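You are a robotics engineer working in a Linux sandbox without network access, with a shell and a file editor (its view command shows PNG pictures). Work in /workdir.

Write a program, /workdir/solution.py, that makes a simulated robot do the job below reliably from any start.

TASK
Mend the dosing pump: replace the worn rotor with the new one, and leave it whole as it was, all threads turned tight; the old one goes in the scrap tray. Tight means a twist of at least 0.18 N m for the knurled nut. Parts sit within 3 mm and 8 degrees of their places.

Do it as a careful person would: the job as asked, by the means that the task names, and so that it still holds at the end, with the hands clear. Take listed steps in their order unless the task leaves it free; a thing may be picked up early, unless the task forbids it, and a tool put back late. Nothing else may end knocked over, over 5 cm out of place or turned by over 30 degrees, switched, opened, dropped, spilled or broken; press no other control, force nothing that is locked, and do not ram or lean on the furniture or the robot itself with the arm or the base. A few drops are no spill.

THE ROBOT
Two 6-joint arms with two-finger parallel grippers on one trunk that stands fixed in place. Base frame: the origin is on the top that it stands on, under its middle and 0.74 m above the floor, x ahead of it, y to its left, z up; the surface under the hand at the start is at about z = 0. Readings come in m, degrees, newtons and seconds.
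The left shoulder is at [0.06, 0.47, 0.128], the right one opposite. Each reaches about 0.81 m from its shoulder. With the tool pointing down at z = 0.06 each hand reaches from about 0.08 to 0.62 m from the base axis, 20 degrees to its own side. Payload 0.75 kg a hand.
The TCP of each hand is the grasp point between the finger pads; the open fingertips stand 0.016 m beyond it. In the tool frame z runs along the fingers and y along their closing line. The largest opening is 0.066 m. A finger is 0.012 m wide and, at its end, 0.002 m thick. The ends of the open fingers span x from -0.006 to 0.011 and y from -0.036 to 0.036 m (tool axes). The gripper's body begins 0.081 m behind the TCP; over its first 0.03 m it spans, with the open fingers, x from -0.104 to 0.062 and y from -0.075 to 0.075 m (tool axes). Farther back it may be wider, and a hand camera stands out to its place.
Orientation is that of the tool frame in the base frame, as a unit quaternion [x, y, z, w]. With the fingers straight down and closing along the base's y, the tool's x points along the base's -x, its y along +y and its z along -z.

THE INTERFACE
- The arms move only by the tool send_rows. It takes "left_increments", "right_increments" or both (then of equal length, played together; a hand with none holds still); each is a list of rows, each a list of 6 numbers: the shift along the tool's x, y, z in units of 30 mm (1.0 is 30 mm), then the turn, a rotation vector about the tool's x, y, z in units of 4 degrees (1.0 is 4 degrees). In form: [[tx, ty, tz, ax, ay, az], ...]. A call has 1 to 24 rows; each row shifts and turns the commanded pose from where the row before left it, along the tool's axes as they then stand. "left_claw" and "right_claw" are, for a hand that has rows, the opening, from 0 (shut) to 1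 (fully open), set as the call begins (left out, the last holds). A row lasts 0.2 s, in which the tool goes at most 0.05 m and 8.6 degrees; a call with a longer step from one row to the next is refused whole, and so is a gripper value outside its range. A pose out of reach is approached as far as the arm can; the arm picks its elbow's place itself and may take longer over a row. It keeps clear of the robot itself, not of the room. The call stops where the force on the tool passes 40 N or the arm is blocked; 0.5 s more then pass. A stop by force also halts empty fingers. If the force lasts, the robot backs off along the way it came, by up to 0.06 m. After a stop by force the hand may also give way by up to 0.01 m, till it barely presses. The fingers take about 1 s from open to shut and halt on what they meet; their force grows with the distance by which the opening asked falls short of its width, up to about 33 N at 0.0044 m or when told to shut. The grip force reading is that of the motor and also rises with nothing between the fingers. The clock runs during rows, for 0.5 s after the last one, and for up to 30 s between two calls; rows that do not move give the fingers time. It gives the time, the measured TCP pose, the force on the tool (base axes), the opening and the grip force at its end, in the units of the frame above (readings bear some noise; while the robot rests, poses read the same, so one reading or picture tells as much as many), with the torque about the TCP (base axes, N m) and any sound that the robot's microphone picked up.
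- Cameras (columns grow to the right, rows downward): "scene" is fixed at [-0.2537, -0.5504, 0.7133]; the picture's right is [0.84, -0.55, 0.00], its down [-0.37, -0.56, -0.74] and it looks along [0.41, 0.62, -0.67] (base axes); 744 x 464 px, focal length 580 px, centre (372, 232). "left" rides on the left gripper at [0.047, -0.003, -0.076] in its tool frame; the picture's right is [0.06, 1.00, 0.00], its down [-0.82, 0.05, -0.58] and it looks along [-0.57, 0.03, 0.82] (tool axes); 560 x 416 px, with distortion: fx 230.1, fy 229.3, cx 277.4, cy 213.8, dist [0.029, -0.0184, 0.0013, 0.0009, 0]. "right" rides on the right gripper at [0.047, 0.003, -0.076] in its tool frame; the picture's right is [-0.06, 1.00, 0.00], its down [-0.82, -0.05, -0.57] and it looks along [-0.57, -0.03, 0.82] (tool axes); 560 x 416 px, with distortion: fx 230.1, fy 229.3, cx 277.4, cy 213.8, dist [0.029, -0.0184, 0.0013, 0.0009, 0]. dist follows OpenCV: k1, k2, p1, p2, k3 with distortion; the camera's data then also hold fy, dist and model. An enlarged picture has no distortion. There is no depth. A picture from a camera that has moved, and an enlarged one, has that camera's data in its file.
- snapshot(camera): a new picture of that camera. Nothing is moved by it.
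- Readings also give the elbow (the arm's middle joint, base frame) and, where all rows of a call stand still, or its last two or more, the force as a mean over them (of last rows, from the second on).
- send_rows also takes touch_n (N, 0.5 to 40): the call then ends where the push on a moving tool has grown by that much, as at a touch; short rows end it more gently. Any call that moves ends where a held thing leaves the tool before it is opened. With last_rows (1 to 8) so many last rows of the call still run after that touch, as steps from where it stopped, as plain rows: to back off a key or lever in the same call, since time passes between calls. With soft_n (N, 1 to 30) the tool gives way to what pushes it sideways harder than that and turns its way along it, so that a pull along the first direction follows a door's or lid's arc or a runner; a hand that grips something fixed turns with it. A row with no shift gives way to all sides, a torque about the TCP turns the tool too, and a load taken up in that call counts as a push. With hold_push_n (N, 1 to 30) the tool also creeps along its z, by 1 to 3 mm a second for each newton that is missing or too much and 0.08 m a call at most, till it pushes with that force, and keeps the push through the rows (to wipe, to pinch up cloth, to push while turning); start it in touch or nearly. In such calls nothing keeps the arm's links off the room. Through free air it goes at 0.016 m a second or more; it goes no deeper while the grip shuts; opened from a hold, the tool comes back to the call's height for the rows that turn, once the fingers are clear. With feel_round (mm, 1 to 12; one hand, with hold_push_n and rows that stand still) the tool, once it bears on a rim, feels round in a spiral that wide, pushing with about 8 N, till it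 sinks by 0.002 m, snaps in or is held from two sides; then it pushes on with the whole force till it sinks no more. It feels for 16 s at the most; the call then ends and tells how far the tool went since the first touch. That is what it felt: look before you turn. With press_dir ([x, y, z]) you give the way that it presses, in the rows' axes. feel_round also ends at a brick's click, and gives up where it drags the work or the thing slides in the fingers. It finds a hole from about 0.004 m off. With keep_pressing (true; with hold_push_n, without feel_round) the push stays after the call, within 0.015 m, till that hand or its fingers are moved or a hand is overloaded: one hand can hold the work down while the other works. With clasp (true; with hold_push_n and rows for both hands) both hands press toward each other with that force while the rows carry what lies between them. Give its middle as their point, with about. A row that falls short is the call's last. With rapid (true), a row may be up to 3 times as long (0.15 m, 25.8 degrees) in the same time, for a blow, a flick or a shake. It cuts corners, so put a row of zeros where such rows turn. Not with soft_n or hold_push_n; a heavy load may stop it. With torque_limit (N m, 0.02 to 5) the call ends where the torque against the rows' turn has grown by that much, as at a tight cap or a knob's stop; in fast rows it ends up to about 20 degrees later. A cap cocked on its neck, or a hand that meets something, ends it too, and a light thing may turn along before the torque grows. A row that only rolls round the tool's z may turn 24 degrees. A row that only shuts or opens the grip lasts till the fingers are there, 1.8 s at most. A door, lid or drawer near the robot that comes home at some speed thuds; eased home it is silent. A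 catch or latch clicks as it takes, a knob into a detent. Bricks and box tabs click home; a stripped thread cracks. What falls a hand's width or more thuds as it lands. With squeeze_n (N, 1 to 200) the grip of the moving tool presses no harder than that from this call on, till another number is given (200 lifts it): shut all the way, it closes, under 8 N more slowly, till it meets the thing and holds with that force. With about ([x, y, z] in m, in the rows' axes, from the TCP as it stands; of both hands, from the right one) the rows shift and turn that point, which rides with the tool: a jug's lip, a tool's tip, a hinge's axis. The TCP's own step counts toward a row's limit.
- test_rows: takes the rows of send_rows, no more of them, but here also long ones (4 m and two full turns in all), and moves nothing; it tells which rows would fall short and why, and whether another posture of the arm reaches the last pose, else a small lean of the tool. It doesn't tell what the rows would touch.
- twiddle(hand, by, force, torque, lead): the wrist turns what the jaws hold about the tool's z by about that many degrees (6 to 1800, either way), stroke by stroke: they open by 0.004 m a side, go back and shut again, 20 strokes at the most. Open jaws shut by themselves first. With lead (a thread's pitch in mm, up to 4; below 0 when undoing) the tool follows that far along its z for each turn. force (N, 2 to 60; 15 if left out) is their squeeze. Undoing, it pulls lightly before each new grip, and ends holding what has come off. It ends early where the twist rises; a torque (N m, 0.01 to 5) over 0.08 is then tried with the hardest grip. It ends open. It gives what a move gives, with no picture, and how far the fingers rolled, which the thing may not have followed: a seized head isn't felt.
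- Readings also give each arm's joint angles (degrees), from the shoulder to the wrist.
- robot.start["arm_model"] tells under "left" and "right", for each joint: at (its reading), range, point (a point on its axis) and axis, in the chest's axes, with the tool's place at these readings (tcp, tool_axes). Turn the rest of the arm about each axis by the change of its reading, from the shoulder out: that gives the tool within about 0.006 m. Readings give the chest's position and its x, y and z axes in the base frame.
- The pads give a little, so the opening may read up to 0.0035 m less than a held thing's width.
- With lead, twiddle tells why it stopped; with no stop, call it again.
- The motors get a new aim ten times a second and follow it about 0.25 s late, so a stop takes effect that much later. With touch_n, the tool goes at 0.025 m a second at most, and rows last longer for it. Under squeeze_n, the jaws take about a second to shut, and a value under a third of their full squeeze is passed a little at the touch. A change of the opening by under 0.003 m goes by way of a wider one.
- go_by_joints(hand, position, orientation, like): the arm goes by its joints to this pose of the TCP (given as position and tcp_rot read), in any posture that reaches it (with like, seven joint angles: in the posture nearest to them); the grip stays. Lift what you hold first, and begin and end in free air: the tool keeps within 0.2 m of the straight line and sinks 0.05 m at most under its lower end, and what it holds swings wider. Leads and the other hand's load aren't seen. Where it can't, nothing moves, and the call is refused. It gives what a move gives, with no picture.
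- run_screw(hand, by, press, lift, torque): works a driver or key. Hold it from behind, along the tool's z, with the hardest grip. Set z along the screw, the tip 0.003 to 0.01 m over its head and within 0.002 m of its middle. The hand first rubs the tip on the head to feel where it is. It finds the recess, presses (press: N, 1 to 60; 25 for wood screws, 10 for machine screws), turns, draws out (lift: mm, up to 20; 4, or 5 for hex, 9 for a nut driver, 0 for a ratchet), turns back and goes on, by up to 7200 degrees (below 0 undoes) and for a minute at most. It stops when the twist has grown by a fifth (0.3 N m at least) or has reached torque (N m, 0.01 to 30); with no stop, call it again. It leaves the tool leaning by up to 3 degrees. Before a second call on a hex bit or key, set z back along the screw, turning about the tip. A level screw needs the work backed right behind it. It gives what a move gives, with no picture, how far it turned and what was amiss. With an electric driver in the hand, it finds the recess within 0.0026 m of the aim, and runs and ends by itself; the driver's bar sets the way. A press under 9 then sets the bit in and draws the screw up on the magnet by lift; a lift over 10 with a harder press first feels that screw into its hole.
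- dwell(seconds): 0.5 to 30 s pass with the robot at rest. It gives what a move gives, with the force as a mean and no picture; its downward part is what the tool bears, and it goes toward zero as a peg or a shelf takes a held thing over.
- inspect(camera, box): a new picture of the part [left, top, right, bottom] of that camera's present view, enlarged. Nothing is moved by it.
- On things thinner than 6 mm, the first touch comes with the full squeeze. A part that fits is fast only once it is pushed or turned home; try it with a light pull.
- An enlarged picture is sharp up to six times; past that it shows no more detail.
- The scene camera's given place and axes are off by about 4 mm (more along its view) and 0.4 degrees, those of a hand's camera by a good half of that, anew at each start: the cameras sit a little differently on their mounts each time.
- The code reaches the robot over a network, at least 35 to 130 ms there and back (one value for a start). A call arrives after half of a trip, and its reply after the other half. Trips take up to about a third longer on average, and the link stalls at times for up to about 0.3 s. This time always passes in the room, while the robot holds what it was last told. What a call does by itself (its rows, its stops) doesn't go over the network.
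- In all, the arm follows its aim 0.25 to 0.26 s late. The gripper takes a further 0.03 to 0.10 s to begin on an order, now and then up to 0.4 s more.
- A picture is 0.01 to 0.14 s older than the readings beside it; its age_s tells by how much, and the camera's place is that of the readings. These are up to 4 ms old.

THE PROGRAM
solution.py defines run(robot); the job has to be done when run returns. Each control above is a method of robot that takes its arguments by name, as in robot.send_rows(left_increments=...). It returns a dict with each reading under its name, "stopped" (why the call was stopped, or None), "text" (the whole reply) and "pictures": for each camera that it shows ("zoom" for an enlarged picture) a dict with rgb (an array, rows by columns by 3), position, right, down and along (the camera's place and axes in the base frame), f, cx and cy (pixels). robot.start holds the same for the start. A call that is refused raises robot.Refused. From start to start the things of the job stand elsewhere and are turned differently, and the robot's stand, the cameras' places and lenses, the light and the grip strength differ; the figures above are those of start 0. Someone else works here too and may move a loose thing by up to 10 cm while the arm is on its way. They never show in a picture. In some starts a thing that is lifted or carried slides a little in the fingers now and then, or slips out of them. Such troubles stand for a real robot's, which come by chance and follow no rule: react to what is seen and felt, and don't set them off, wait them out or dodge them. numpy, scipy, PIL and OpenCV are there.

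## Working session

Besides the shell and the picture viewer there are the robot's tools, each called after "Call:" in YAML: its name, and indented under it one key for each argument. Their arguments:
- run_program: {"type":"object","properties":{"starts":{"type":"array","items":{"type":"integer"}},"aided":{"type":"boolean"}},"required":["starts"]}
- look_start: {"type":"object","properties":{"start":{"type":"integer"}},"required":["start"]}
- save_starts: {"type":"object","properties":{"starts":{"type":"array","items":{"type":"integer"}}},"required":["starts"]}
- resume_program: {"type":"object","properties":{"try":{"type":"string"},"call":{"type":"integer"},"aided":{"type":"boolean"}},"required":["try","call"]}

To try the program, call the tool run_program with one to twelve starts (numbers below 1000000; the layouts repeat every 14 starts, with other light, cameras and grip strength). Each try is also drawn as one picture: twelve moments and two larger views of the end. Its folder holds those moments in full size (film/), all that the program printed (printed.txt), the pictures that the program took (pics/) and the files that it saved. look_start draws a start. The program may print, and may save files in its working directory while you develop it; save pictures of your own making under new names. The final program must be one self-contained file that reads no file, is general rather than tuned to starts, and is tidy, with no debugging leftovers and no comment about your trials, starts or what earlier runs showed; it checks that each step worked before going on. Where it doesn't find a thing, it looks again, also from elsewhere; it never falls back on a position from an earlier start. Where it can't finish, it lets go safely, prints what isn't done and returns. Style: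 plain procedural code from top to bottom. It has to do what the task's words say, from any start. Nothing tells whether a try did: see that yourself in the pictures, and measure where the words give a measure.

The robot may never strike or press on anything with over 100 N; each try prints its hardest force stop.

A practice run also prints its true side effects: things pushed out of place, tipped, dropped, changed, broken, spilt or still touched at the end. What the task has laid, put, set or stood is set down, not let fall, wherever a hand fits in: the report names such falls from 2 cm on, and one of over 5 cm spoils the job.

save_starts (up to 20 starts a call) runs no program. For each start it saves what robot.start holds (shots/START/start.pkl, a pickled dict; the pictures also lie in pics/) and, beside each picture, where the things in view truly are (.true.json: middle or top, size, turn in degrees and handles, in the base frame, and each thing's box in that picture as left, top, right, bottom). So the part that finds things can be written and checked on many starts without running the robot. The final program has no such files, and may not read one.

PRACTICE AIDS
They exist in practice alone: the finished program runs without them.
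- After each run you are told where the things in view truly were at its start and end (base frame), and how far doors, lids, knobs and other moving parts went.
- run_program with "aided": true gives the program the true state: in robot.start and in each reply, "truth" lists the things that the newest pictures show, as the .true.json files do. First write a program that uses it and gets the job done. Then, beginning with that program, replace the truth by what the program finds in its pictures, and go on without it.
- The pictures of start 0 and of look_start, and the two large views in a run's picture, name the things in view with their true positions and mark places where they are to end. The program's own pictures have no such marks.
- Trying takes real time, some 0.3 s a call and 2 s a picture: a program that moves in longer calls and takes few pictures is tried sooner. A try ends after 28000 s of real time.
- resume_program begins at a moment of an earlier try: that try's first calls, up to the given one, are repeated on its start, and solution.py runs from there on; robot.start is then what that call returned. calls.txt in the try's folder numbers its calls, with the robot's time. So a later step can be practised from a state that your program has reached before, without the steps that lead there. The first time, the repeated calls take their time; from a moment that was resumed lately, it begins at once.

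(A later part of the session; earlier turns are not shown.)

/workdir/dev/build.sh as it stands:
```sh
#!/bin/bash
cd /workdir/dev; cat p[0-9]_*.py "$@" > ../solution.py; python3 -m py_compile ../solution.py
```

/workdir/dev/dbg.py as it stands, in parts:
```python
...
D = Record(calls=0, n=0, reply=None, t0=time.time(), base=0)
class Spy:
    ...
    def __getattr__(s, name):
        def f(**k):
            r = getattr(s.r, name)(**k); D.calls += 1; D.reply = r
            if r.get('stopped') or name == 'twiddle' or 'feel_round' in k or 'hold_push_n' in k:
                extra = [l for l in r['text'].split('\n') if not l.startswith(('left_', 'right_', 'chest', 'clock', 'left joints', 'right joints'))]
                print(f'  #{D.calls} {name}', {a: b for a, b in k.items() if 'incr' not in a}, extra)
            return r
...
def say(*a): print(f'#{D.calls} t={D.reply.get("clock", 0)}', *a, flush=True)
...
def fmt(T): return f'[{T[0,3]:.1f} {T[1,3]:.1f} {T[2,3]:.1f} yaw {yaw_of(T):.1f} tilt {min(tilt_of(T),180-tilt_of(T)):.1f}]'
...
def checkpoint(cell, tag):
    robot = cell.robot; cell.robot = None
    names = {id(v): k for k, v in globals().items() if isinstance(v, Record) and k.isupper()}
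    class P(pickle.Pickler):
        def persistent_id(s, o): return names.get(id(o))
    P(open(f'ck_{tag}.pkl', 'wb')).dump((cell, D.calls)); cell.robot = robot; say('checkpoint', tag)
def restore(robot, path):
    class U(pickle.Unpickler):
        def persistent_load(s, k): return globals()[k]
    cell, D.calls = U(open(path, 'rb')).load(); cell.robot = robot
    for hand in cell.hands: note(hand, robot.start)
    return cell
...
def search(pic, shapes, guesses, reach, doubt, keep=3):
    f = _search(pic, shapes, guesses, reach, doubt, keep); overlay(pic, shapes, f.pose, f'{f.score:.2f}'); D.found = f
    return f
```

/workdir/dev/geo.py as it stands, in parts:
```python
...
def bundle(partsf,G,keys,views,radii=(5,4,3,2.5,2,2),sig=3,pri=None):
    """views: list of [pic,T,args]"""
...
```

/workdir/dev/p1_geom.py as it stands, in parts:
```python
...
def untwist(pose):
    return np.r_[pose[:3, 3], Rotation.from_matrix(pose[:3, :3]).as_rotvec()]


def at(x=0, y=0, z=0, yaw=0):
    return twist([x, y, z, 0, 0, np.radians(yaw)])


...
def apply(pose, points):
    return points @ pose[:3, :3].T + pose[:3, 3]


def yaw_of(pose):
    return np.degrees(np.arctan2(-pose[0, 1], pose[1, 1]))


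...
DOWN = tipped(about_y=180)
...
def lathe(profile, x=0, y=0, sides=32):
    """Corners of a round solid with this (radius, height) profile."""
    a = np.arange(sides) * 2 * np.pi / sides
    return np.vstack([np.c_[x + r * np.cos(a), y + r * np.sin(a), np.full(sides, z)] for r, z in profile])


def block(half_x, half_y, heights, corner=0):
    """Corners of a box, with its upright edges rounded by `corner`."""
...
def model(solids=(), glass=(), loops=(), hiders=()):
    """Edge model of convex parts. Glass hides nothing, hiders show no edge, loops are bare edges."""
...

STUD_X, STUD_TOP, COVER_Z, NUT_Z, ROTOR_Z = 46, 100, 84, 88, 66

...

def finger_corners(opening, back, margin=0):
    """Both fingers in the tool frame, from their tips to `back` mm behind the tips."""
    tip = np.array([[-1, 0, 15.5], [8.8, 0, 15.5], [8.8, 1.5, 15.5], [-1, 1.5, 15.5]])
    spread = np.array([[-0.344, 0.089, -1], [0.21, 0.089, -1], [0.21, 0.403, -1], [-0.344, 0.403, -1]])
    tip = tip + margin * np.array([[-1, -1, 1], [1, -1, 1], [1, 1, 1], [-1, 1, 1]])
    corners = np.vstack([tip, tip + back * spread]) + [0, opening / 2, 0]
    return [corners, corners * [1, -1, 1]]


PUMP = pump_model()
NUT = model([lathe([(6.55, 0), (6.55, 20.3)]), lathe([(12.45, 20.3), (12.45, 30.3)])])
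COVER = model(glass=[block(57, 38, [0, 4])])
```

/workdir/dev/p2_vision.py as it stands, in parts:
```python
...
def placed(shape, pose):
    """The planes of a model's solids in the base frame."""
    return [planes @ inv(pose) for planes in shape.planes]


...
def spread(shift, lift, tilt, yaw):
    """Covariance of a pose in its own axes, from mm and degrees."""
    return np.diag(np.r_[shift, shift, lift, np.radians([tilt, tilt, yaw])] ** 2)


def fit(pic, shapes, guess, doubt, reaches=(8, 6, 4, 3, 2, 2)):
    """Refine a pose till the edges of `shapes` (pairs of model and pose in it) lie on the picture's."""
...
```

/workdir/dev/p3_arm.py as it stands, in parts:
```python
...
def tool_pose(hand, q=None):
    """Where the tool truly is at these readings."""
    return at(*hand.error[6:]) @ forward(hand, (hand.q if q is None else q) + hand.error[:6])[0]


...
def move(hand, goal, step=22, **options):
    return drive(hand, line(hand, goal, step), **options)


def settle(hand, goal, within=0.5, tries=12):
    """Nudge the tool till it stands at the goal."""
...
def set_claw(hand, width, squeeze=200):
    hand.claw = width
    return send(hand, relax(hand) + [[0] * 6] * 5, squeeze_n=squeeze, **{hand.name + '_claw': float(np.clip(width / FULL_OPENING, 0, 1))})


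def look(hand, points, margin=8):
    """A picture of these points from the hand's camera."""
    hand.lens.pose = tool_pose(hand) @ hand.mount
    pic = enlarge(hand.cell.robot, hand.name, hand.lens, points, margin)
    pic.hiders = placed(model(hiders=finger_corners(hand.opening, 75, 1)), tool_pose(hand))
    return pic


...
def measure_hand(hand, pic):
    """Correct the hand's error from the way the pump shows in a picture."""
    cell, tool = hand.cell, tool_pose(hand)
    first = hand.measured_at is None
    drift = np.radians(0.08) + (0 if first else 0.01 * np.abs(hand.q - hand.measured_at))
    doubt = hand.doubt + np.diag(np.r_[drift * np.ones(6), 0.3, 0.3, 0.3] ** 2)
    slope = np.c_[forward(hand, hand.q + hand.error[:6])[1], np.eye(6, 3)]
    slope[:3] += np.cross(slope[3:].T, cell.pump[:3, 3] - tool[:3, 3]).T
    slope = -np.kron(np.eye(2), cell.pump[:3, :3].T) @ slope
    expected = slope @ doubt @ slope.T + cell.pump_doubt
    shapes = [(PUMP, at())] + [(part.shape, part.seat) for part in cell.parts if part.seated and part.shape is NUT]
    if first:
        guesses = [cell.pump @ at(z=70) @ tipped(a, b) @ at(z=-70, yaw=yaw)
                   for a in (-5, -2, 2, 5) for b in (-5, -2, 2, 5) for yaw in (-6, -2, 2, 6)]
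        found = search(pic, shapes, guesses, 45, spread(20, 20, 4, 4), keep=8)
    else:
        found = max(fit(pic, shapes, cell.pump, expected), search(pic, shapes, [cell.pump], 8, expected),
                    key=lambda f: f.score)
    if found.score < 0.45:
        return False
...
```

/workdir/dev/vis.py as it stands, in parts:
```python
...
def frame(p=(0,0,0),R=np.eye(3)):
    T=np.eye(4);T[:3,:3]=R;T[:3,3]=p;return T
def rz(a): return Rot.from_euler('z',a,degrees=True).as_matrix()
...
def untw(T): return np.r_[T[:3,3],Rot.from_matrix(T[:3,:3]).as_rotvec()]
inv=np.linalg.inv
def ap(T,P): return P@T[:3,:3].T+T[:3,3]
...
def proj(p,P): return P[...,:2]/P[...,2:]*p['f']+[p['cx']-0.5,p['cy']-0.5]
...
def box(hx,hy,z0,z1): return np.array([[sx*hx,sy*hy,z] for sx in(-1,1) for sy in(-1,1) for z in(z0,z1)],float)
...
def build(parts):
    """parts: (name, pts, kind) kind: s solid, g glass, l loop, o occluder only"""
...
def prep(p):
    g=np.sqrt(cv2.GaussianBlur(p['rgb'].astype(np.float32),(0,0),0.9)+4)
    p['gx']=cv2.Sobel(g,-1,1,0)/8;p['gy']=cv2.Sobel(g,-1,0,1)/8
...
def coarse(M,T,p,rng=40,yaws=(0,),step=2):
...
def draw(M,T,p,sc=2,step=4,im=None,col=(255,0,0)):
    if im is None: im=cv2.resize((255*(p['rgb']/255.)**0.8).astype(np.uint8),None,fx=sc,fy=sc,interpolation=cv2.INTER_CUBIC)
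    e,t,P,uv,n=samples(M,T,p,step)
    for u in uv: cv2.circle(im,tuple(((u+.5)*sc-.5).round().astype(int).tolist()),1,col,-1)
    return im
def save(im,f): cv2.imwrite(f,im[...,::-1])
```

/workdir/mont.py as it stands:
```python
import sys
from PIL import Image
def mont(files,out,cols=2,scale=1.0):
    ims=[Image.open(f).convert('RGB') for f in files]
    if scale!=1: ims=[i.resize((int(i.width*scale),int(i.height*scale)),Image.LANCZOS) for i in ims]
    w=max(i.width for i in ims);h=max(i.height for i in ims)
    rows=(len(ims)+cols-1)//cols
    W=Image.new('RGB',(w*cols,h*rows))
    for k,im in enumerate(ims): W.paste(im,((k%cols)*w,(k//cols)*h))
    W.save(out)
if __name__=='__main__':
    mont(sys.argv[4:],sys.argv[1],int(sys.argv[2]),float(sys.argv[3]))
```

View /tmp/m.png

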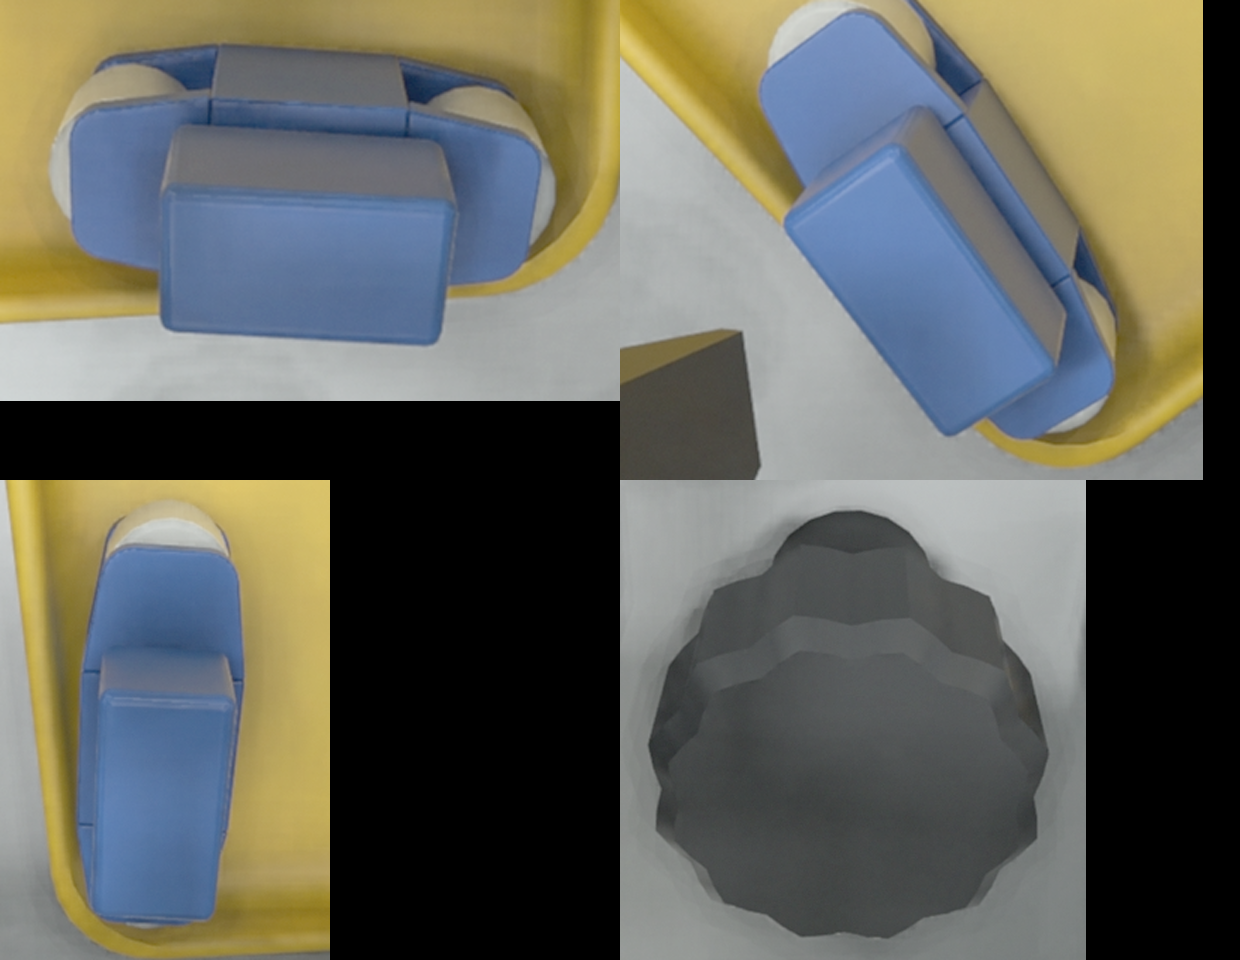

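```bash
cd /workdir/dev; cat > t6.py <<'EOF'
import glob, sys
from geo import *
def load(f):
    k = pickle.load(open(f, 'rb')); prep(k)
    g = cv2.GaussianBlur(k['rgb'], (0, 0), 1).max(2)
    return k
def maskfingers(k):
    from scipy.spatial import ConvexHull
    tip = np.array([[-1, 0, 15.5], [8.8, 0, 15.5], [8.8, 1.5, 15.5], [-1, 1.5, 15.5]]); sp = np.array([[-0.344, 0.089, -1], [0.21, 0.089, -1], [0.21, 0.403, -1], [-0.344, 0.403, -1]])
    c = np.vstack([tip, tip + 60 * sp]) + [0, k['opening'] / 2, 0]; m = np.zeros(k['rgb'].shape[:2], np.uint8)
    for P in (c, c * [1, -1, 1]):
        uv = proj(k, ap(inv(k['pose']) @ k['tool'], P)); cv2.fillConvexPoly(m, cv2.convexHull(uv.astype(np.int32)), 1)
    k['mask'] = cv2.dilate(m, np.ones((9, 9))) > 0
def prism(xy, zs): return np.vstack([np.c_[xy, np.full(len(xy), z)] for z in zs])
def quad(q): q = np.array(q, float); return np.vstack([q, q[::-1] * [-1, 1], -q, q[::-1] * [1, -1]])
def rotor(g):
    plate = quad([[g['px'], g['py1']], [g['px'] - g['c'] * .3, g['py2'] - (g['py2'] - g['py1']) * .3], [g['px'] - g['c'], g['py2']], [g['hx'], g['hy']]])
    return [('hub', box(g['hx'], g['hy'] + .02, 0, g['z3'] + .02), 's'), ('low', prism(plate, [0.02, g['z1']]), 's'), ('top', prism(plate, [g['z2'], g['z3']]), 's'),
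            ('handle', np.vstack([box(g['gx'], g['gy'], g['z3'], g['z4'] - .6), box(g['gx'] - .6, g['gy'] - .6, g['z3'], g['z4'])]), 's')] + \
           [('roll', lathe([(g['rr'], g['z1']), (g['rr'], g['z2'])], (s * g['rx'], 0), 24), 's') for s in (-1, 1)]
def star(r1, r2, z):
    a = np.arange(24) * np.pi / 12; r = np.where(np.arange(24) % 2, r2, r1); return np.c_[r * np.cos(a), r * np.sin(a), np.full(24, z)]
def nut(g):
    return [('stem', lathe([(g['sr'], 0), (g['sr'], g['z1'])]), 's'), ('core', lathe([(g['r2'] - .1, g['z1'] + .1), (g['r2'] - .1, g['z2']), (g['r2'] - g['c'] - .1, g['z3'] - .1)], n=24), 'o'),
            ('bot', star(g['r1'], g['r2'], g['z1']), 'l'), ('sh', star(g['r1'], g['r2'], g['z2']), 'l'), ('top', star(g['r1'] - g['c'], g['r2'] - g['c'], g['z3']), 'l')]
def cover(g):
    return [('plate', box(g['x'], g['y'], 0, 4), 'g'), ('dome', lathe([(g['ro'], g['z0']), (g['ro'], g['z'])]), 'g'), ('in', lathe([(g['ri'], g['zi'])]), 'l')] + [('hole', lathe([(g['h'], g['zh'])], (s * 46, 0), 16), 'l') for s in (-1, 1)]
def show(partsf, G, views, out='/tmp/m.png', sc=0.8):
    M = build(partsf(G)); ims = [cv2.resize(draw(M, T, p, 2), None, fx=sc / 2, fy=sc / 2, interpolation=cv2.INTER_AREA) for p, T, _ in views[:6]]
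    h = max(i.shape[0] for i in ims); w = max(i.shape[1] for i in ims); W = np.zeros((2 * h, 3 * w, 3), np.uint8)
    for n, i in enumerate(ims): W[n // 3 * h:n // 3 * h + i.shape[0], n % 3 * w:n % 3 * w + i.shape[1]] = i
    save(W, out)
def views_of(files, W, M, yaws=(0,), prior=(2, 2, .5, .01, .01, .1)):
    out = []
    for f in files:
        k = load(f); maskfingers(k); T = inv(k['pose']) @ W
        s, T = coarse(M, T, k, 4, yaws, 0.4); T, s = fit(M, T, k, prior=prior); print(f, round(s, 2), untw(inv(W) @ k['pose'] @ T)); out.append([k, T, ()])
    return out
if __name__ == '__main__':
    what = sys.argv[1]
    if what == 'rotor':
        G = dict(px=19.5, py1=3.5, py2=6, c=2.5, hx=8, hy=8, z1=2, z2=13, z3=15, z4=31, gx=10, gy=6, rr=6, rx=15.5); M = build(rotor(G))
        V = views_of(sorted(glob.glob('../runs/012_start0/k*new.pkl'))[1:], frame([183, 191, 4], rz(-15)), M, (-2, 0, 2)) + views_of(sorted(glob.glob('../runs/012_start0/k*open.pkl'))[1:] + glob.glob('../runs/013_start0/k*rotpre.pkl'), frame([133, 1, 66], rz(-90.5)), M)
        for _ in range(2): G = bundle(rotor, G, list(G), V, radii=(8, 6, 4, 3, 2.5, 2), pri=(1, 1, .4, .01, .01, .05))
        show(rotor, G, V[1:4] + V[-3:])
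    if what == 'nut':
        G = dict(sr=6.55, z1=20.3, z2=30, z3=31.3, r1=13, r2=12.2, c=1.2); M = build(nut(G)); R = '../runs/011_start0/'; Y = range(-15, 15, 3); pr = (2, 2, 1, .01, .01, .1)
        V = views_of([R + 'k0106_nutdown.pkl', R + 'k0108_nutabove.pkl'], frame([199, 125, 0]), M, Y, pr) + views_of([R + 'k0200_nutdown.pkl', R + 'k0202_nutabove.pkl'], frame([150, 135, 0]), M, Y, pr) + views_of([R + 'k0093_nutgrip.pkl'], frame([134, 47, 94]), M, Y, pr) + views_of([R + 'k0186_nutgrip.pkl'], frame([133.5, -45, 94]), M, Y, pr)
        for _ in range(2): G = bundle(nut, G, [k for k in G if k != 'r1'], V, radii=(8, 6, 4, 3, 2.5, 2), pri=(1, 1, 1, .01, .01, .05))
        show(nut, G, V)
    if what == 'cover':
        G = dict(x=57, y=38, ro=20, z0=4, z=20, ri=16, zi=18, h=4, zh=2); M = build(cover(G))
        V = views_of(sorted(glob.glob('../runs/012_start0/k*covtray.pkl')), frame([114, 299, 4], rz(-89)), M, (-2, 0, 2)) + views_of(sorted(glob.glob('../runs/011_start0/k*cover.pkl'))[1:3], frame([133.3, 1.4, 84], rz(-90.4)), M)
        for _ in range(2): G = bundle(cover, G, [k for k in G if k not in 'xy'], V, radii=(8, 6, 4, 3, 2.5, 2), pri=(1, 1, 1, .01, .01, .05))
        show(cover, G, V)
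EOF
python3 t6.py rotor
```

```text
../runs/012_start0/k0268_new.pkl 0.44 [ 0.019  0.408  0.021  0.001 -0.001 -0.008]
../runs/012_start0/k0270_new.pkl 0.35 [ 0.736  0.435  0.081 -0.003 -0.002  0.003]
../runs/012_start0/k0273_new.pkl 0.47 [ 0.31   0.333 -0.137 -0.002  0.002  0.001]
../runs/012_start0/k0275_new.pkl 0.41 [ 0.144  0.158 -0.023 -0.003  0.001 -0.002]
../runs/012_start0/k0282_open.pkl 0.46 [-0.059  0.3   -0.025  0.001 -0.001 -0.008]
../runs/012_start0/k0285_open.pkl 0.52 [ 0.365  0.099 -0.063  0.001 -0.    -0.007]
../runs/012_start0/k0289_open.pkl 0.59 [ 0.055  0.11   0.021  0.001  0.    -0.005]
../runs/012_start0/k0292_open.pkl 0.62 [ 0.135 -0.643  0.026  0.    -0.    -0.005]
../runs/012_start0/k0295_open.pkl 0.56 [ 0.507  0.315 -0.023 -0.001 -0.    -0.02 ]
../runs/013_start0/k0325_rotpre.pkl 0.54 [-0.093 -0.004 -0.018  0.004  0.    -0.009]
{'px': 19.67, 'py1': 4.04, 'py2': 6.5, 'c': 2.48, 'hx': 8.14, 'hy': 8.11, 'z1': 0.01, 'z2': 13.66, 'z3': 15.77, 'z4': 31.41, 'gx': 10.45, 'gy': 5.72, 'rr': 5.81, 'rx': 16.01}
sd {'py1': 0.16, 'c': 0.27, 'z2': 0.2, 'z3': 0.2, 'z4': 0.24}
{'handle': 0.59, 'hub': 0.66, 'low': 0.77, 'roll': 0.42, 'top': 0.63}
{'px': 19.6, 'py1': 4.02, 'py2': 6.48, 'c': 2.31, 'hx': 8.17, 'hy': 8.1, 'z1': -0.0, 'z2': 13.76, 'z3': 15.77, 'z4': 31.39, 'gx': 10.57, 'gy': 5.73, 'rr': 5.82, 'rx': 15.99}
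sd {'py1': 0.17, 'c': 0.27, 'z2': 0.21, 'z3': 0.2, 'z4': 0.24}
{'handle': 0.6, 'hub': 0.67, 'low': 0.77, 'roll': 0.4, 'top': 0.64}
```

View /tmp/m.png

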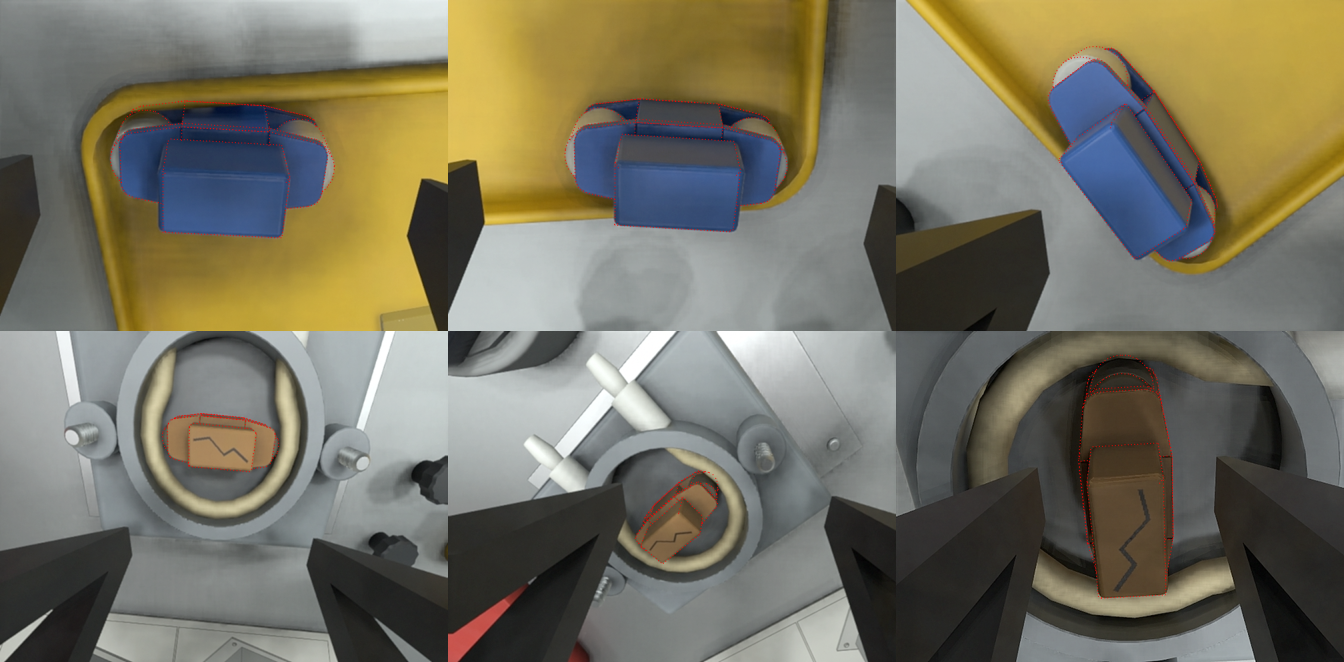

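```bash
cd /workdir/dev; python3 t6.py nut; cp /tmp/m.png /tmp/m1.png; python3 t6.py cover; python3 ../mont.py /tmp/m2.png 1 0.75 /tmp/m1.png /tmp/m.png
```

```text
../runs/011_start0/k0106_nutdown.pkl 0.43 [ 0.629 -1.02  -0.278  0.     0.005 -0.218]
../runs/011_start0/k0108_nutabove.pkl 0.42 [ 0.617 -0.919  0.08  -0.001  0.003 -0.217]
../runs/011_start0/k0200_nutdown.pkl 0.52 [ 0.681 -1.15   0.047 -0.     0.009 -0.2  ]
../runs/011_start0/k0202_nutabove.pkl 0.43 [ 0.682 -0.625 -0.136  0.002  0.002 -0.201]
../runs/011_start0/k0093_nutgrip.pkl 0.4 [-0.483  0.165  0.19  -0.001  0.005 -0.246]
../runs/011_start0/k0186_nutgrip.pkl 0.38 [-0.362 -0.019 -0.334 -0.002  0.004 -0.213]
{'sr': 6.82, 'z1': 20.04, 'z2': 30.01, 'z3': 31.53, 'r2': 12.01, 'c': 1.42}
sd {'z1': 0.23, 'z2': 0.23, 'z3': 0.23}
{'bot': 0.73, 'sh': 0.72, 'stem': 0.79, 'top': 0.69}
{'sr': 6.88, 'z1': 19.82, 'z2': 29.77, 'z3': 31.29, 'r2': 12.01, 'c': 1.42}
sd {'z1': 0.21, 'z2': 0.22, 'z3': 0.22}
{'bot': 0.73, 'sh': 0.72, 'stem': 0.79, 'top': 0.69}
../runs/012_start0/k0256_covtray.pkl 0.54 [-1.035  0.872  0.269 -0.002  0.011 -0.009]
../runs/012_start0/k0258_covtray.pkl 0.81 [-0.353  0.617  1.395  0.005  0.    -0.01 ]
../runs/012_start0/k0260_covtray.pkl 0.65 [ 0.377  0.754  0.196  0.001 -0.    -0.002]
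../runs/012_start0/k0263_covtray.pkl 0.62 [-0.874  1.53   0.25   0.004  0.004 -0.012]
../runs/011_start0/k0210_cover.pkl 0.5 [ 0.607 -0.12   1.052  0.005 -0.001  0.001]
../runs/011_start0/k0213_cover.pkl 0.43 [ 0.082 -1.161  0.317  0.002 -0.005  0.003]
{'ro': 19.84, 'z0': 4.86, 'z': 19.17, 'ri': 15.8, 'zi': 16.67, 'h': 3.53, 'zh': 2.42}
sd {'z0': 0.41, 'z': 0.18, 'zi': 0.2, 'zh': 0.29}
{'dome': 0.69, 'hole': 0.57, 'in': 0.5, 'plate': 0.82}
{'ro': 19.81, 'z0': 4.87, 'z': 19.27, 'ri': 15.78, 'zi': 16.74, 'h': 3.54, 'zh': 2.39}
sd {'z0': 0.4, 'z': 0.18, 'zi': 0.2, 'zh': 0.29}
{'dome': 0.7, 'hole': 0.53, 'in': 0.49, 'plate': 0.81}
```

View /tmp/m2.png

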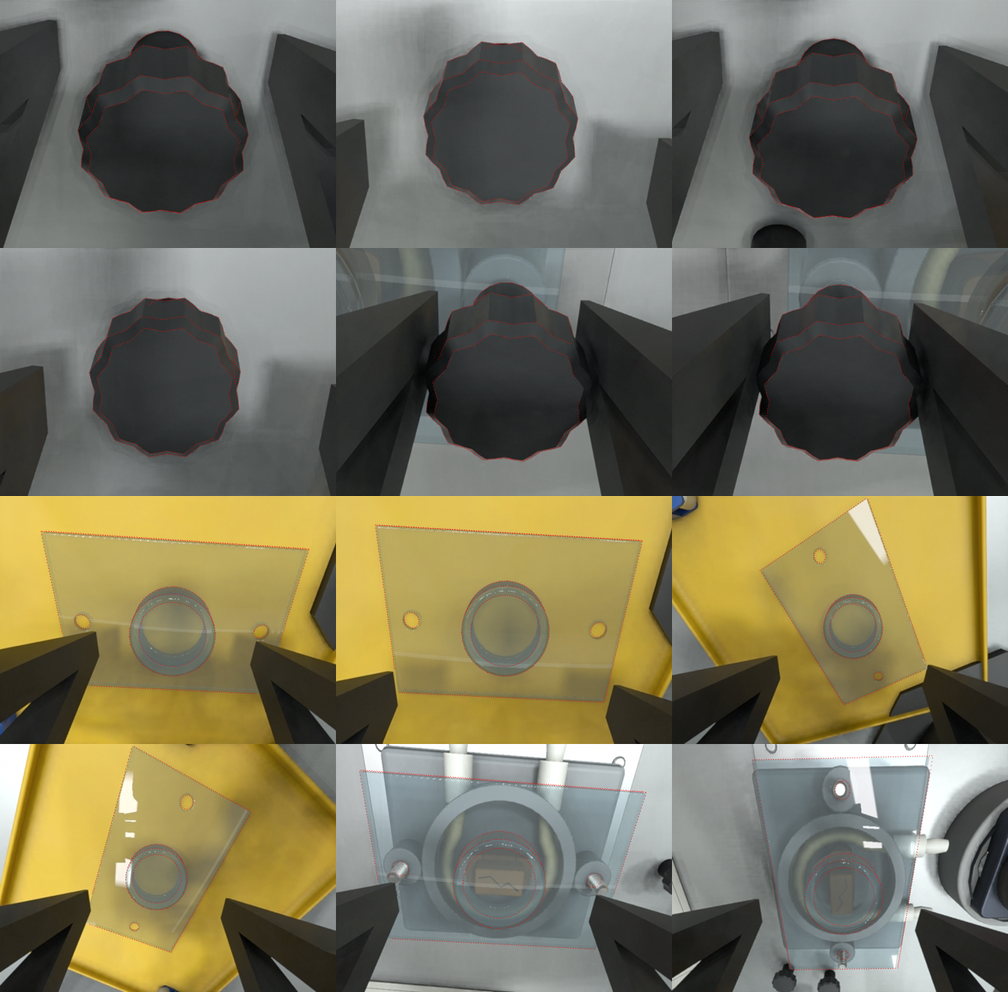

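```bash
cd /workdir/dev; cat > t7.py <<'EOF'
from t6 import *
def opened(g):
    parts = [('body', np.vstack([box(56, 46, 4, 62), box(54, 44, 4, 64.8)]), 'o'), ('ring', lathe([(g['ro'], 64), (g['ro'], 84)], n=48), 'g'), ('ringi', lathe([(g['ri'], 84)], n=48), 'l')]
    for s in (-1, 1):
        parts += [('post', lathe([(g['pr'], 64), (g['pr'], 84)], (s * g['sx'], 0)), 's'), ('stud', lathe([(g['sr'], 84), (g['sr'], g['sz']), (g['tr'], g['tz'])], (s * g['sx'], 0), 20), 's')]
    parts += [('shaft', np.vstack([box(g['ax'], g['ay'], g['az0'], g['az1']), box(g['bx'], g['by'], g['az1'], g['az2'])]), 's')]
    return parts
G = dict(ro=36.8, ri=31.05, pr=8.8, sx=46, sr=3, sz=96, tr=2, tz=100, ax=4, ay=2.3, az0=66, az1=75, az2=77, bx=3, by=1.5)
M = build(opened(G))
V = views_of(sorted(glob.glob('../runs/013_start0/k*empty.pkl')), frame([132.9, .7, 0], rz(-90.8)), M)
for _ in range(2): G = bundle(opened, G, list(G), V, radii=(8, 6, 4, 3, 2.5, 2), pri=(1, 1, .5, .005, .005, .01))
M = build(opened(G)); ims = []
for p, T, _ in V:
    for c, r in (([0, 0, 72], 9), ([46, 0, 92], 12), ([-46, 0, 92], 12)):
        u = proj(p, ap(T, np.array([c], float)))[0]; h = int(r * p['f'] / ap(T, np.array([c], float))[0, 2]); 
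        if (u - h < 0).any() or u[0] + h > 560 or u[1] + h > 416: continue
        im = draw(M, T, p, 5, 2); ims.append(cv2.resize(im[int((u[1] - h) * 5):int((u[1] + h) * 5), int((u[0] - h) * 5):int((u[0] + h) * 5)], (300, 300), interpolation=cv2.INTER_AREA))
ims = (ims + [ims[0] * 0] * 8)[:8]
save(np.vstack([np.hstack(ims[:4]), np.hstack(ims[4:])]), '/tmp/m.png')
EOF
python3 t7.py
```

```text
../runs/013_start0/k0341_empty.pkl 0.78 [ 0.633  0.35  -0.033  0.005 -0.001 -0.   ]
../runs/013_start0/k0344_empty.pkl 0.71 [ 0.027  0.623  1.074  0.009 -0.002  0.   ]
../runs/013_start0/k0347_empty.pkl 0.66 [ 0.162  0.379 -0.174  0.005 -0.002 -0.004]
../runs/013_start0/k0351_empty.pkl 0.78 [-0.217  0.305 -0.245  0.005  0.003  0.008]
../runs/013_start0/k0354_empty.pkl 0.74 [-0.014 -0.176  0.166  0.004  0.001  0.003]
../runs/013_start0/k0357_empty.pkl 0.66 [ 0.24   0.375  0.302  0.005 -0.001 -0.001]
{'ro': 36.87, 'ri': 30.98, 'pr': 8.92, 'sx': 45.94, 'sr': 3.01, 'sz': 99.01, 'tr': 1.72, 'tz': 100.14, 'ax': 3.91, 'ay': 2.37, 'az0': 66.18, 'az1': 78.45, 'az2': 80.1, 'bx': 3.93, 'by': 2.46}
sd {'sz': 0.32, 'tr': 2.09, 'tz': 2.48, 'az0': 0.39, 'az1': 2.99, 'az2': 0.18}
{'post': 0.62, 'ring': 0.73, 'ringi': 0.84, 'shaft': 0.57, 'stud': 0.59}
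{'ro': 36.87, 'ri': 30.98, 'pr': 8.92, 'sx': 45.95, 'sr': 3.0, 'sz': 99.07, 'tr': 1.72, 'tz': 100.14, 'ax': 3.94, 'ay': 2.39, 'az0': 66.25, 'az1': 77.76, 'az2': 80.09, 'bx': 3.93, 'by': 2.45}
sd {'sz': 0.29, 'tr': 3.0, 'tz': 3.0, 'az0': 0.36, 'az1': 2.99, 'az2': 0.18}
{'post': 0.62, 'ring': 0.73, 'ringi': 0.84, 'shaft': 0.6, 'stud': 0.59}
```

View /tmp/m.png

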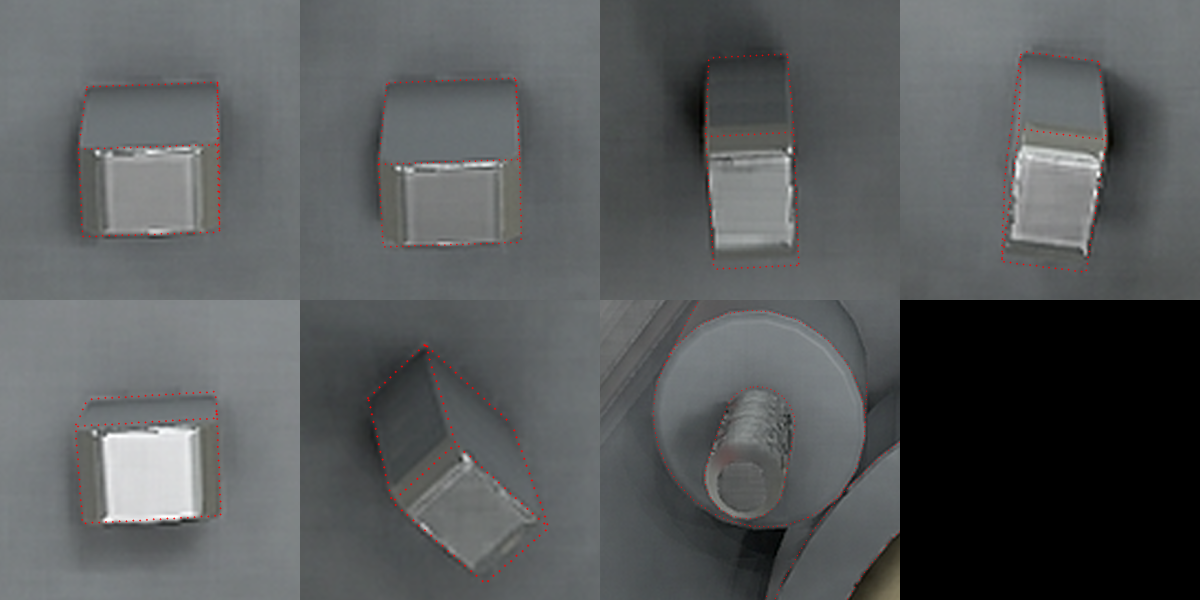

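```bash
cd /workdir/dev
python3 - <<'EOF'
s = open('p1_geom.py').read()
i = s.index('STUD_X, STUD_TOP'); j = s.index('def finger_corners')
s = s[:i] + '''def prism(outline, heights):
    return np.vstack([np.c_[outline, np.full(len(outline), z)] for z in heights])


def star(peak, z):
    """The outline of a nut's knurled head."""
    a, r = np.arange(24) * np.pi / 12, peak - np.arange(24) % 2
    return np.c_[r * np.cos(a), r * np.sin(a), np.full(24, z)]


def pump_model():
    solids = [np.vstack([block(56, 46, [4, 62], 3), block(54, 44, [64.8], 3)]), lathe([(36.85, 64), (36.85, 84)], sides=48)]
    loops = [block(85, 60, [4]), lathe([(31, 84)], sides=48)]
    for side in (-1, 1):
        solids.append(lathe([(8.9, 64), (8.9, 84)], x=side * 46))
        solids.append(lathe([(3, 84), (3, 99), (1.8, 100)], x=side * 46, sides=20))
        for profile in ([(5.75, 20), (5.75, 45.9)], [(4, 45.9), (4, 53.5), (3.2, 59)]):
            p = lathe(profile, sides=24)
            solids.append(np.c_[p[:, 0] + side * 20, -p[:, 2], p[:, 1] + 75.5])
        loops += [lathe([(3.2, 5.5)], side * 73.2, y, 16) for y in (-47, 47)]
    return model(solids, loops=loops)


def rotor_model():
    corner = np.array([[19.6, 4], [18.9, 5.75], [17.3, 6.5], [8.1, 8]])
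    plate = np.vstack([corner * signs for signs in ([1, 1], [-1, 1], [-1, -1], [1, -1])])
    handle = np.vstack([block(10.55, 5.7, [15.8, 30.7]), block(9.95, 5.1, [31.3])])
    rollers = [lathe([(5.8, 2), (5.8, 13.8)], x, sides=24) for x in (-16, 16)]
    return model([block(8.1, 8.1, [0, 15.85]), prism(plate, [0, 2]), prism(plate, [13.8, 15.8]), handle, *rollers])


''' + s[j:]
i = s.index('PUMP = pump_model()')
s = s[:i] + '''PUMP = pump_model()
ROTOR = rotor_model()
NUT = model([lathe([(6.9, 0), (6.9, 20)])], loops=[star(13, 20), star(13, 30), star(11.55, 31.5)],
            hiders=[lathe([(11.9, 20.1), (11.9, 30), (10.45, 31.4)], sides=24)])
COVER = model(glass=[block(57, 38, [0, 4]), lathe([(19.85, 4.5), (19.85, 19.5)])],
              loops=[lathe([(3.55, 2.4)], x, sides=16) for x in (-46, 46)])
'''
open('p1_geom.py', 'w').write(s)
s = open('p3_arm.py').read()
s = s.replace("drift = np.radians(0.08) + (0 if first else 0.01 * np.abs(hand.q - hand.measured_at))", "drift = np.radians(0.06) + (0 if first else 0.004 * np.abs(hand.q - hand.measured_at))")
s = s.replace("""    shapes = [(PUMP, at())] + [(part.shape, part.seat) for part in cell.parts if part.seated and part.shape is NUT]
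""", """    shapes = [(PUMP, at())]
""")
open('p3_arm.py', 'w').write(s)
EOF
cat > x7.py <<'EOF'
def run(robot):
    robot = Spy(robot)
    cell = restore(robot, '/workdir/runs/013_start0/ck_empty.pkl')
    L, R = cell.hands
    H = L; G = Record(grasp=None, shape=None)
    def meas():
        pic = look(H, apply(cell.pump, PUMP.corners), 8); T0 = tool_pose(H)
        if G.grasp is not None: pic.hiders += placed(G.shape, T0 @ G.grasp)
        say('meas', measure_hand(H, pic), round(D.found.score, 2), fmt(tool_pose(H)), tool_pose(H)[:3, 3] - T0[:3, 3], 'pump', fmt(cell.pump))
    def tr(): say([(t['name'], t.get('centre'), t['yaw'], t.get('tilt')) for t in D.reply['truth'] if t['name'] in ('dosing pump', 'new rotor')])
    def find(shape, pose, doubt, reach=4):
        pic = look(H, apply(pose, shape.corners), 15)
        f = search(pic, [(shape, at())], [pose], reach, doubt); say('found', round(f.score, 2), fmt(f.pose), untwist(inv(pose) @ f.pose) * [1, 1, 1, 57, 57, 57], np.sqrt(np.diag(f.doubt)) * [1, 1, 1, 57, 57, 57]); return f.pose
    N = at(183, 191, 4, -15)
    set_claw(L, 30); move(L, at(z=130) @ N @ DOWN); meas(); move(L, at(z=60) @ N @ DOWN)
    N = find(ROTOR, N, spread(3, 1, 0.5, 4)); N = at(*N[:3, 3], yaw_of(N))
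    g = N @ at(z=34) @ DOWN
    settle(L, at(z=22) @ g, 1); move(L, g, step=5); settle(L, g); N = find(ROTOR, N, spread(1, 1, 0.5, 1))
    set_claw(L, 0); G.shape = ROTOR; G.grasp = inv(tool_pose(L)) @ N; say(L.opening)
    move(L, at(z=40) @ g, step=5)
    def regrasp(): G.grasp = inv(tool_pose(L)) @ find(ROTOR, tool_pose(L) @ G.grasp, spread(1.5, 1.5, 3, 3), 2); say('grasp', fmt(G.grasp))
    regrasp()
    def goal(z, dx=0, dy=0, yaw=0): return cell.pump @ at(dx, dy, z, yaw) @ inv(G.grasp)
    move(L, at(z=130) @ g); move(L, goal(130)); meas(); move(L, goal(95), step=8); meas(); regrasp()
    checkpoint(cell, 'rot')
    for dx, dy, yaw in [(0, 0, 0), (0, 0.7, 0), (0, -0.7, 0), (1.3, 0, 0), (0, 1.3, 0), (0, -1.3, 0), (0, 0, 5), (0, 0, -10), (0, 2, 0), (2.2, 0, 0)]:
        cell.pump_doubt = spread(1, 0, 0, 0.7)
        move(L, goal(83, dx, dy, yaw), step=4); meas(); regrasp(); c = D.calls
        ok = settle(L, goal(82, dx, dy, yaw), 0.35)
        def rel(): return untwist(inv(cell.pump) @ tool_pose(L) @ G.grasp) * [1, 1, 1, 57.3, 57.3, 57.3]
        say('TRY', dx, dy, yaw, ok, D.calls - c, rel(), D.reply['left_wrist_force'])
        r = move(L, goal(77, dx, dy, yaw), step=1, touch_n=12); say(' ->', rel(), r['left_wrist_force'])
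        if not r['stopped']: r = move(L, goal(62, dx, dy, yaw), step=1, touch_n=12); say(' ->', rel(), r['left_wrist_force'])
        tr()
        move(L, at(z=84 - rel()[2]) @ tool_pose(L), step=3)
EOF
python3 - <<'EOF'
s = open('/workdir/dev/dbg.py').read()
s = s.replace("""extra = [l for l in r['text'].split('\\n') if not l.startswith(('left_', 'right_', 'chest', 'clock', 'left joints', 'right joints'))]""",
 """extra = [l[:230].replace('the force on the tool changed by as much as was asked; the commanded pose now lies on the row\\'s line, as far along as the tool got', 'TOUCH') for l in r['text'].split('\\n') if not l.startswith(('left_', 'right_', 'chest', 'clock', 'left joints', 'right joints', 'stops so far'))]""")
open('/workdir/dev/dbg.py', 'w').write(s)
EOF
./build.sh dbg.py x7.py
```

```text
(no output)
```

Call:
resume_program:
  try: "013_start0"
  call: 359
  aided: true

```text
start 0: the program ran to its end; ended at 732 s after 164 calls; force stops 0; side effects: doser rotor is still touched; picture: runs/014_start0/film.png
truly, at the start (base frame, m): dosing pump middle [0.133, 0.001, 0.05], turned -91.0 degrees; new rotor middle [0.183, 0.191, 0.02], turned -15.0 degrees; pump cover middle [0.133, 0.001, 0.094], turned -91.0 degrees; knurled nut middle [0.134, 0.047, 0.104], turned -91.0 degrees; knurled nut middle [0.133, -0.045, 0.104], turned -91.0 degrees; worn rotor middle [0.133, 0.001, 0.082], turned -91.0 degrees; scrap tray top [0.11, -0.239, 0.004], turned -113.0 degrees; dosing pump leaflet middle [0.373, -0.095, 0.133], turned -93.0 degrees; scrap tray middle [0.11, -0.239, 0.015], turned -113.0 degrees; spares tray middle [0.123, 0.287, 0.007], turned -98.0 degrees
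truly, at the end (base frame, m): dosing pump middle [0.134, 0.002, 0.05], turned -90.0 degrees; new rotor middle [0.133, 0.002, 0.092], turned -90.0 degrees; pump cover middle [0.114, 0.298, 0.014], turned -89.0 degrees; knurled nut middle [0.198, 0.125, 0.016], turned -147.0 degrees; knurled nut middle [0.149, 0.136, 0.016], turned 4.0 degrees; worn rotor middle [0.115, -0.222, 0.02], turned -180.0 degrees; scrap tray top [0.11, -0.239, 0.004], turned -113.0 degrees; dosing pump leaflet middle [0.373, -0.095, 0.133], turned -93.0 degrees; scrap tray middle [0.11, -0.239, 0.015], turned -113.0 degrees; spares tray middle [0.123, 0.287, 0.007], turned -98.0 degrees
 [132.1 3.5 84.2 yaw -86.0 tilt 0.4] [-0.09  0.09  0.41  0.16  0.02  0.22] [0.12 0.13 0.24 0.26 0.42 0.3 ]
#473 t=0 grasp [-0.1 0.3 31.6 yaw -0.5 tilt 1.7]
#485 t=691.4 TRY 0 0 5 False 12 [-0.48  0.86 82.3   0.28  0.03  4.77] [3.4, -19.4, -0.7]
#486 t=693.6  -> [ 0.47  0.44 77.29  0.03  0.1   4.7 ] [-0.1, -2.4, 4.9]
  #487 send_rows {'touch_n': 12} ['stopped in row 16 (left hand): TOUCH']
#487 t=697.7  -> [ 0.03  0.38 66.79 -0.12 -0.38  5.07] [-1.3, 6.2, -4.1]
#487 t=697.7 [('dosing pump', [0.134, 0.002, 0.05], -90.0, 0), ('new rotor', [0.134, 0.002, 0.082], -85.0, 1)]
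#490 t=0 meas True 0.63 [134.5 -0.7 117.7 yaw -101.0 tilt 1.5] [-0.15  0.   -0.02] pump [133.2 0.9 0.0 yaw -90.8 tilt 0.0]
#491 t=0 found 0.61 [134.5 -0.0 85.6 yaw -100.7 tilt 0.4] [-0.02 -0.06 -0.53 -0.09  0.5  -0.12] [0.12 0.14 0.22 0.29 0.45 0.38]
#491 t=0 grasp [-0.1 0.3 32.1 yaw -0.4 tilt 1.2]
#496 t=705.6 TRY 0 0 -10 True 5 [-0.19  0.18 82.75 -0.21  0.11 -9.87] [1.6, -7.5, -3.8]
  #497 send_rows {'touch_n': 12} ['stopped in row 3 (left hand): TOUCH']
#497 t=706.7  -> [ 1.24  0.61 83.55  0.04 -0.46 -9.87] [0.4, -3.5, 1.0]
#497 t=706.7 [('dosing pump', [0.134, 0.002, 0.05], -90.0, 0), ('new rotor', [0.134, 0.001, 0.099], -100.0, 1)]
#500 t=0 meas True 0.64 [133.7 1.2 114.5 yaw -91.3 tilt 1.2] [0.16 0.12 0.03] pump [133.0 0.8 0.0 yaw -90.8 tilt 0.0]
#501 t=0 found 0.59 [133.8 1.7 82.7 yaw -90.9 tilt 0.4] [-0.    0.08  0.33  0.14 -0.28  0.07] [0.12 0.15 0.25 0.3  0.43 0.35]
#501 t=0 grasp [-0.1 0.3 31.7 yaw -0.4 tilt 1.5]
#505 t=712.5 TRY 0 2 0 True 4 [-0.44  1.87 82.01  0.05  0.3  -0.08] [1.5, -8.9, -5.1]
  #506 send_rows {'touch_n': 12} ['stopped in row 4 (left hand): TOUCH']
#506 t=713.9  -> [ 0.5   1.54 80.61 -0.04 -0.11 -0.4 ] [2.3, -12.3, 3.2]
#506 t=713.9 [('dosing pump', [0.134, 0.002, 0.05], -90.0, 0), ('new rotor', [0.135, 0.001, 0.096], -91.0, 1)]
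#509 t=0 meas True 0.65 [130.2 -1.7 116.4 yaw -91.1 tilt 1.2] [-0.09 -0.13 -0.06] pump [133.2 1.0 0.0 yaw -90.9 tilt 0.0]
#510 t=0 found 0.56 [130.1 -1.3 84.4 yaw -90.9 tilt 0.4] [ 0.08 -0.07 -0.25 -0.09 -0.09 -0.18] [0.11 0.16 0.23 0.35 0.42 0.36]
#510 t=0 grasp [-0.2 0.3 32.0 yaw -0.3 tilt 1.5]
#520 t=724.4 TRY 2.2 0 0 True 10 [ 2.46  0.   81.38  0.15 -0.12  0.11] [3.4, -19.2, 1.3]
#521 t=726.4  -> [ 0.87 -0.4  75.18 -0.02  0.2  -0.36] [0.1, -1.8, 3.7]
#522 t=729.8  -> [ 0.99 -0.54 66.27 -0.1   0.28 -0.18] [2.0, -1.8, 16.1]
#522 t=729.8 [('dosing pump', [0.134, 0.002, 0.05], -90.0, 0), ('new rotor', [0.133, 0.001, 0.082], -91.0, 2)]
```

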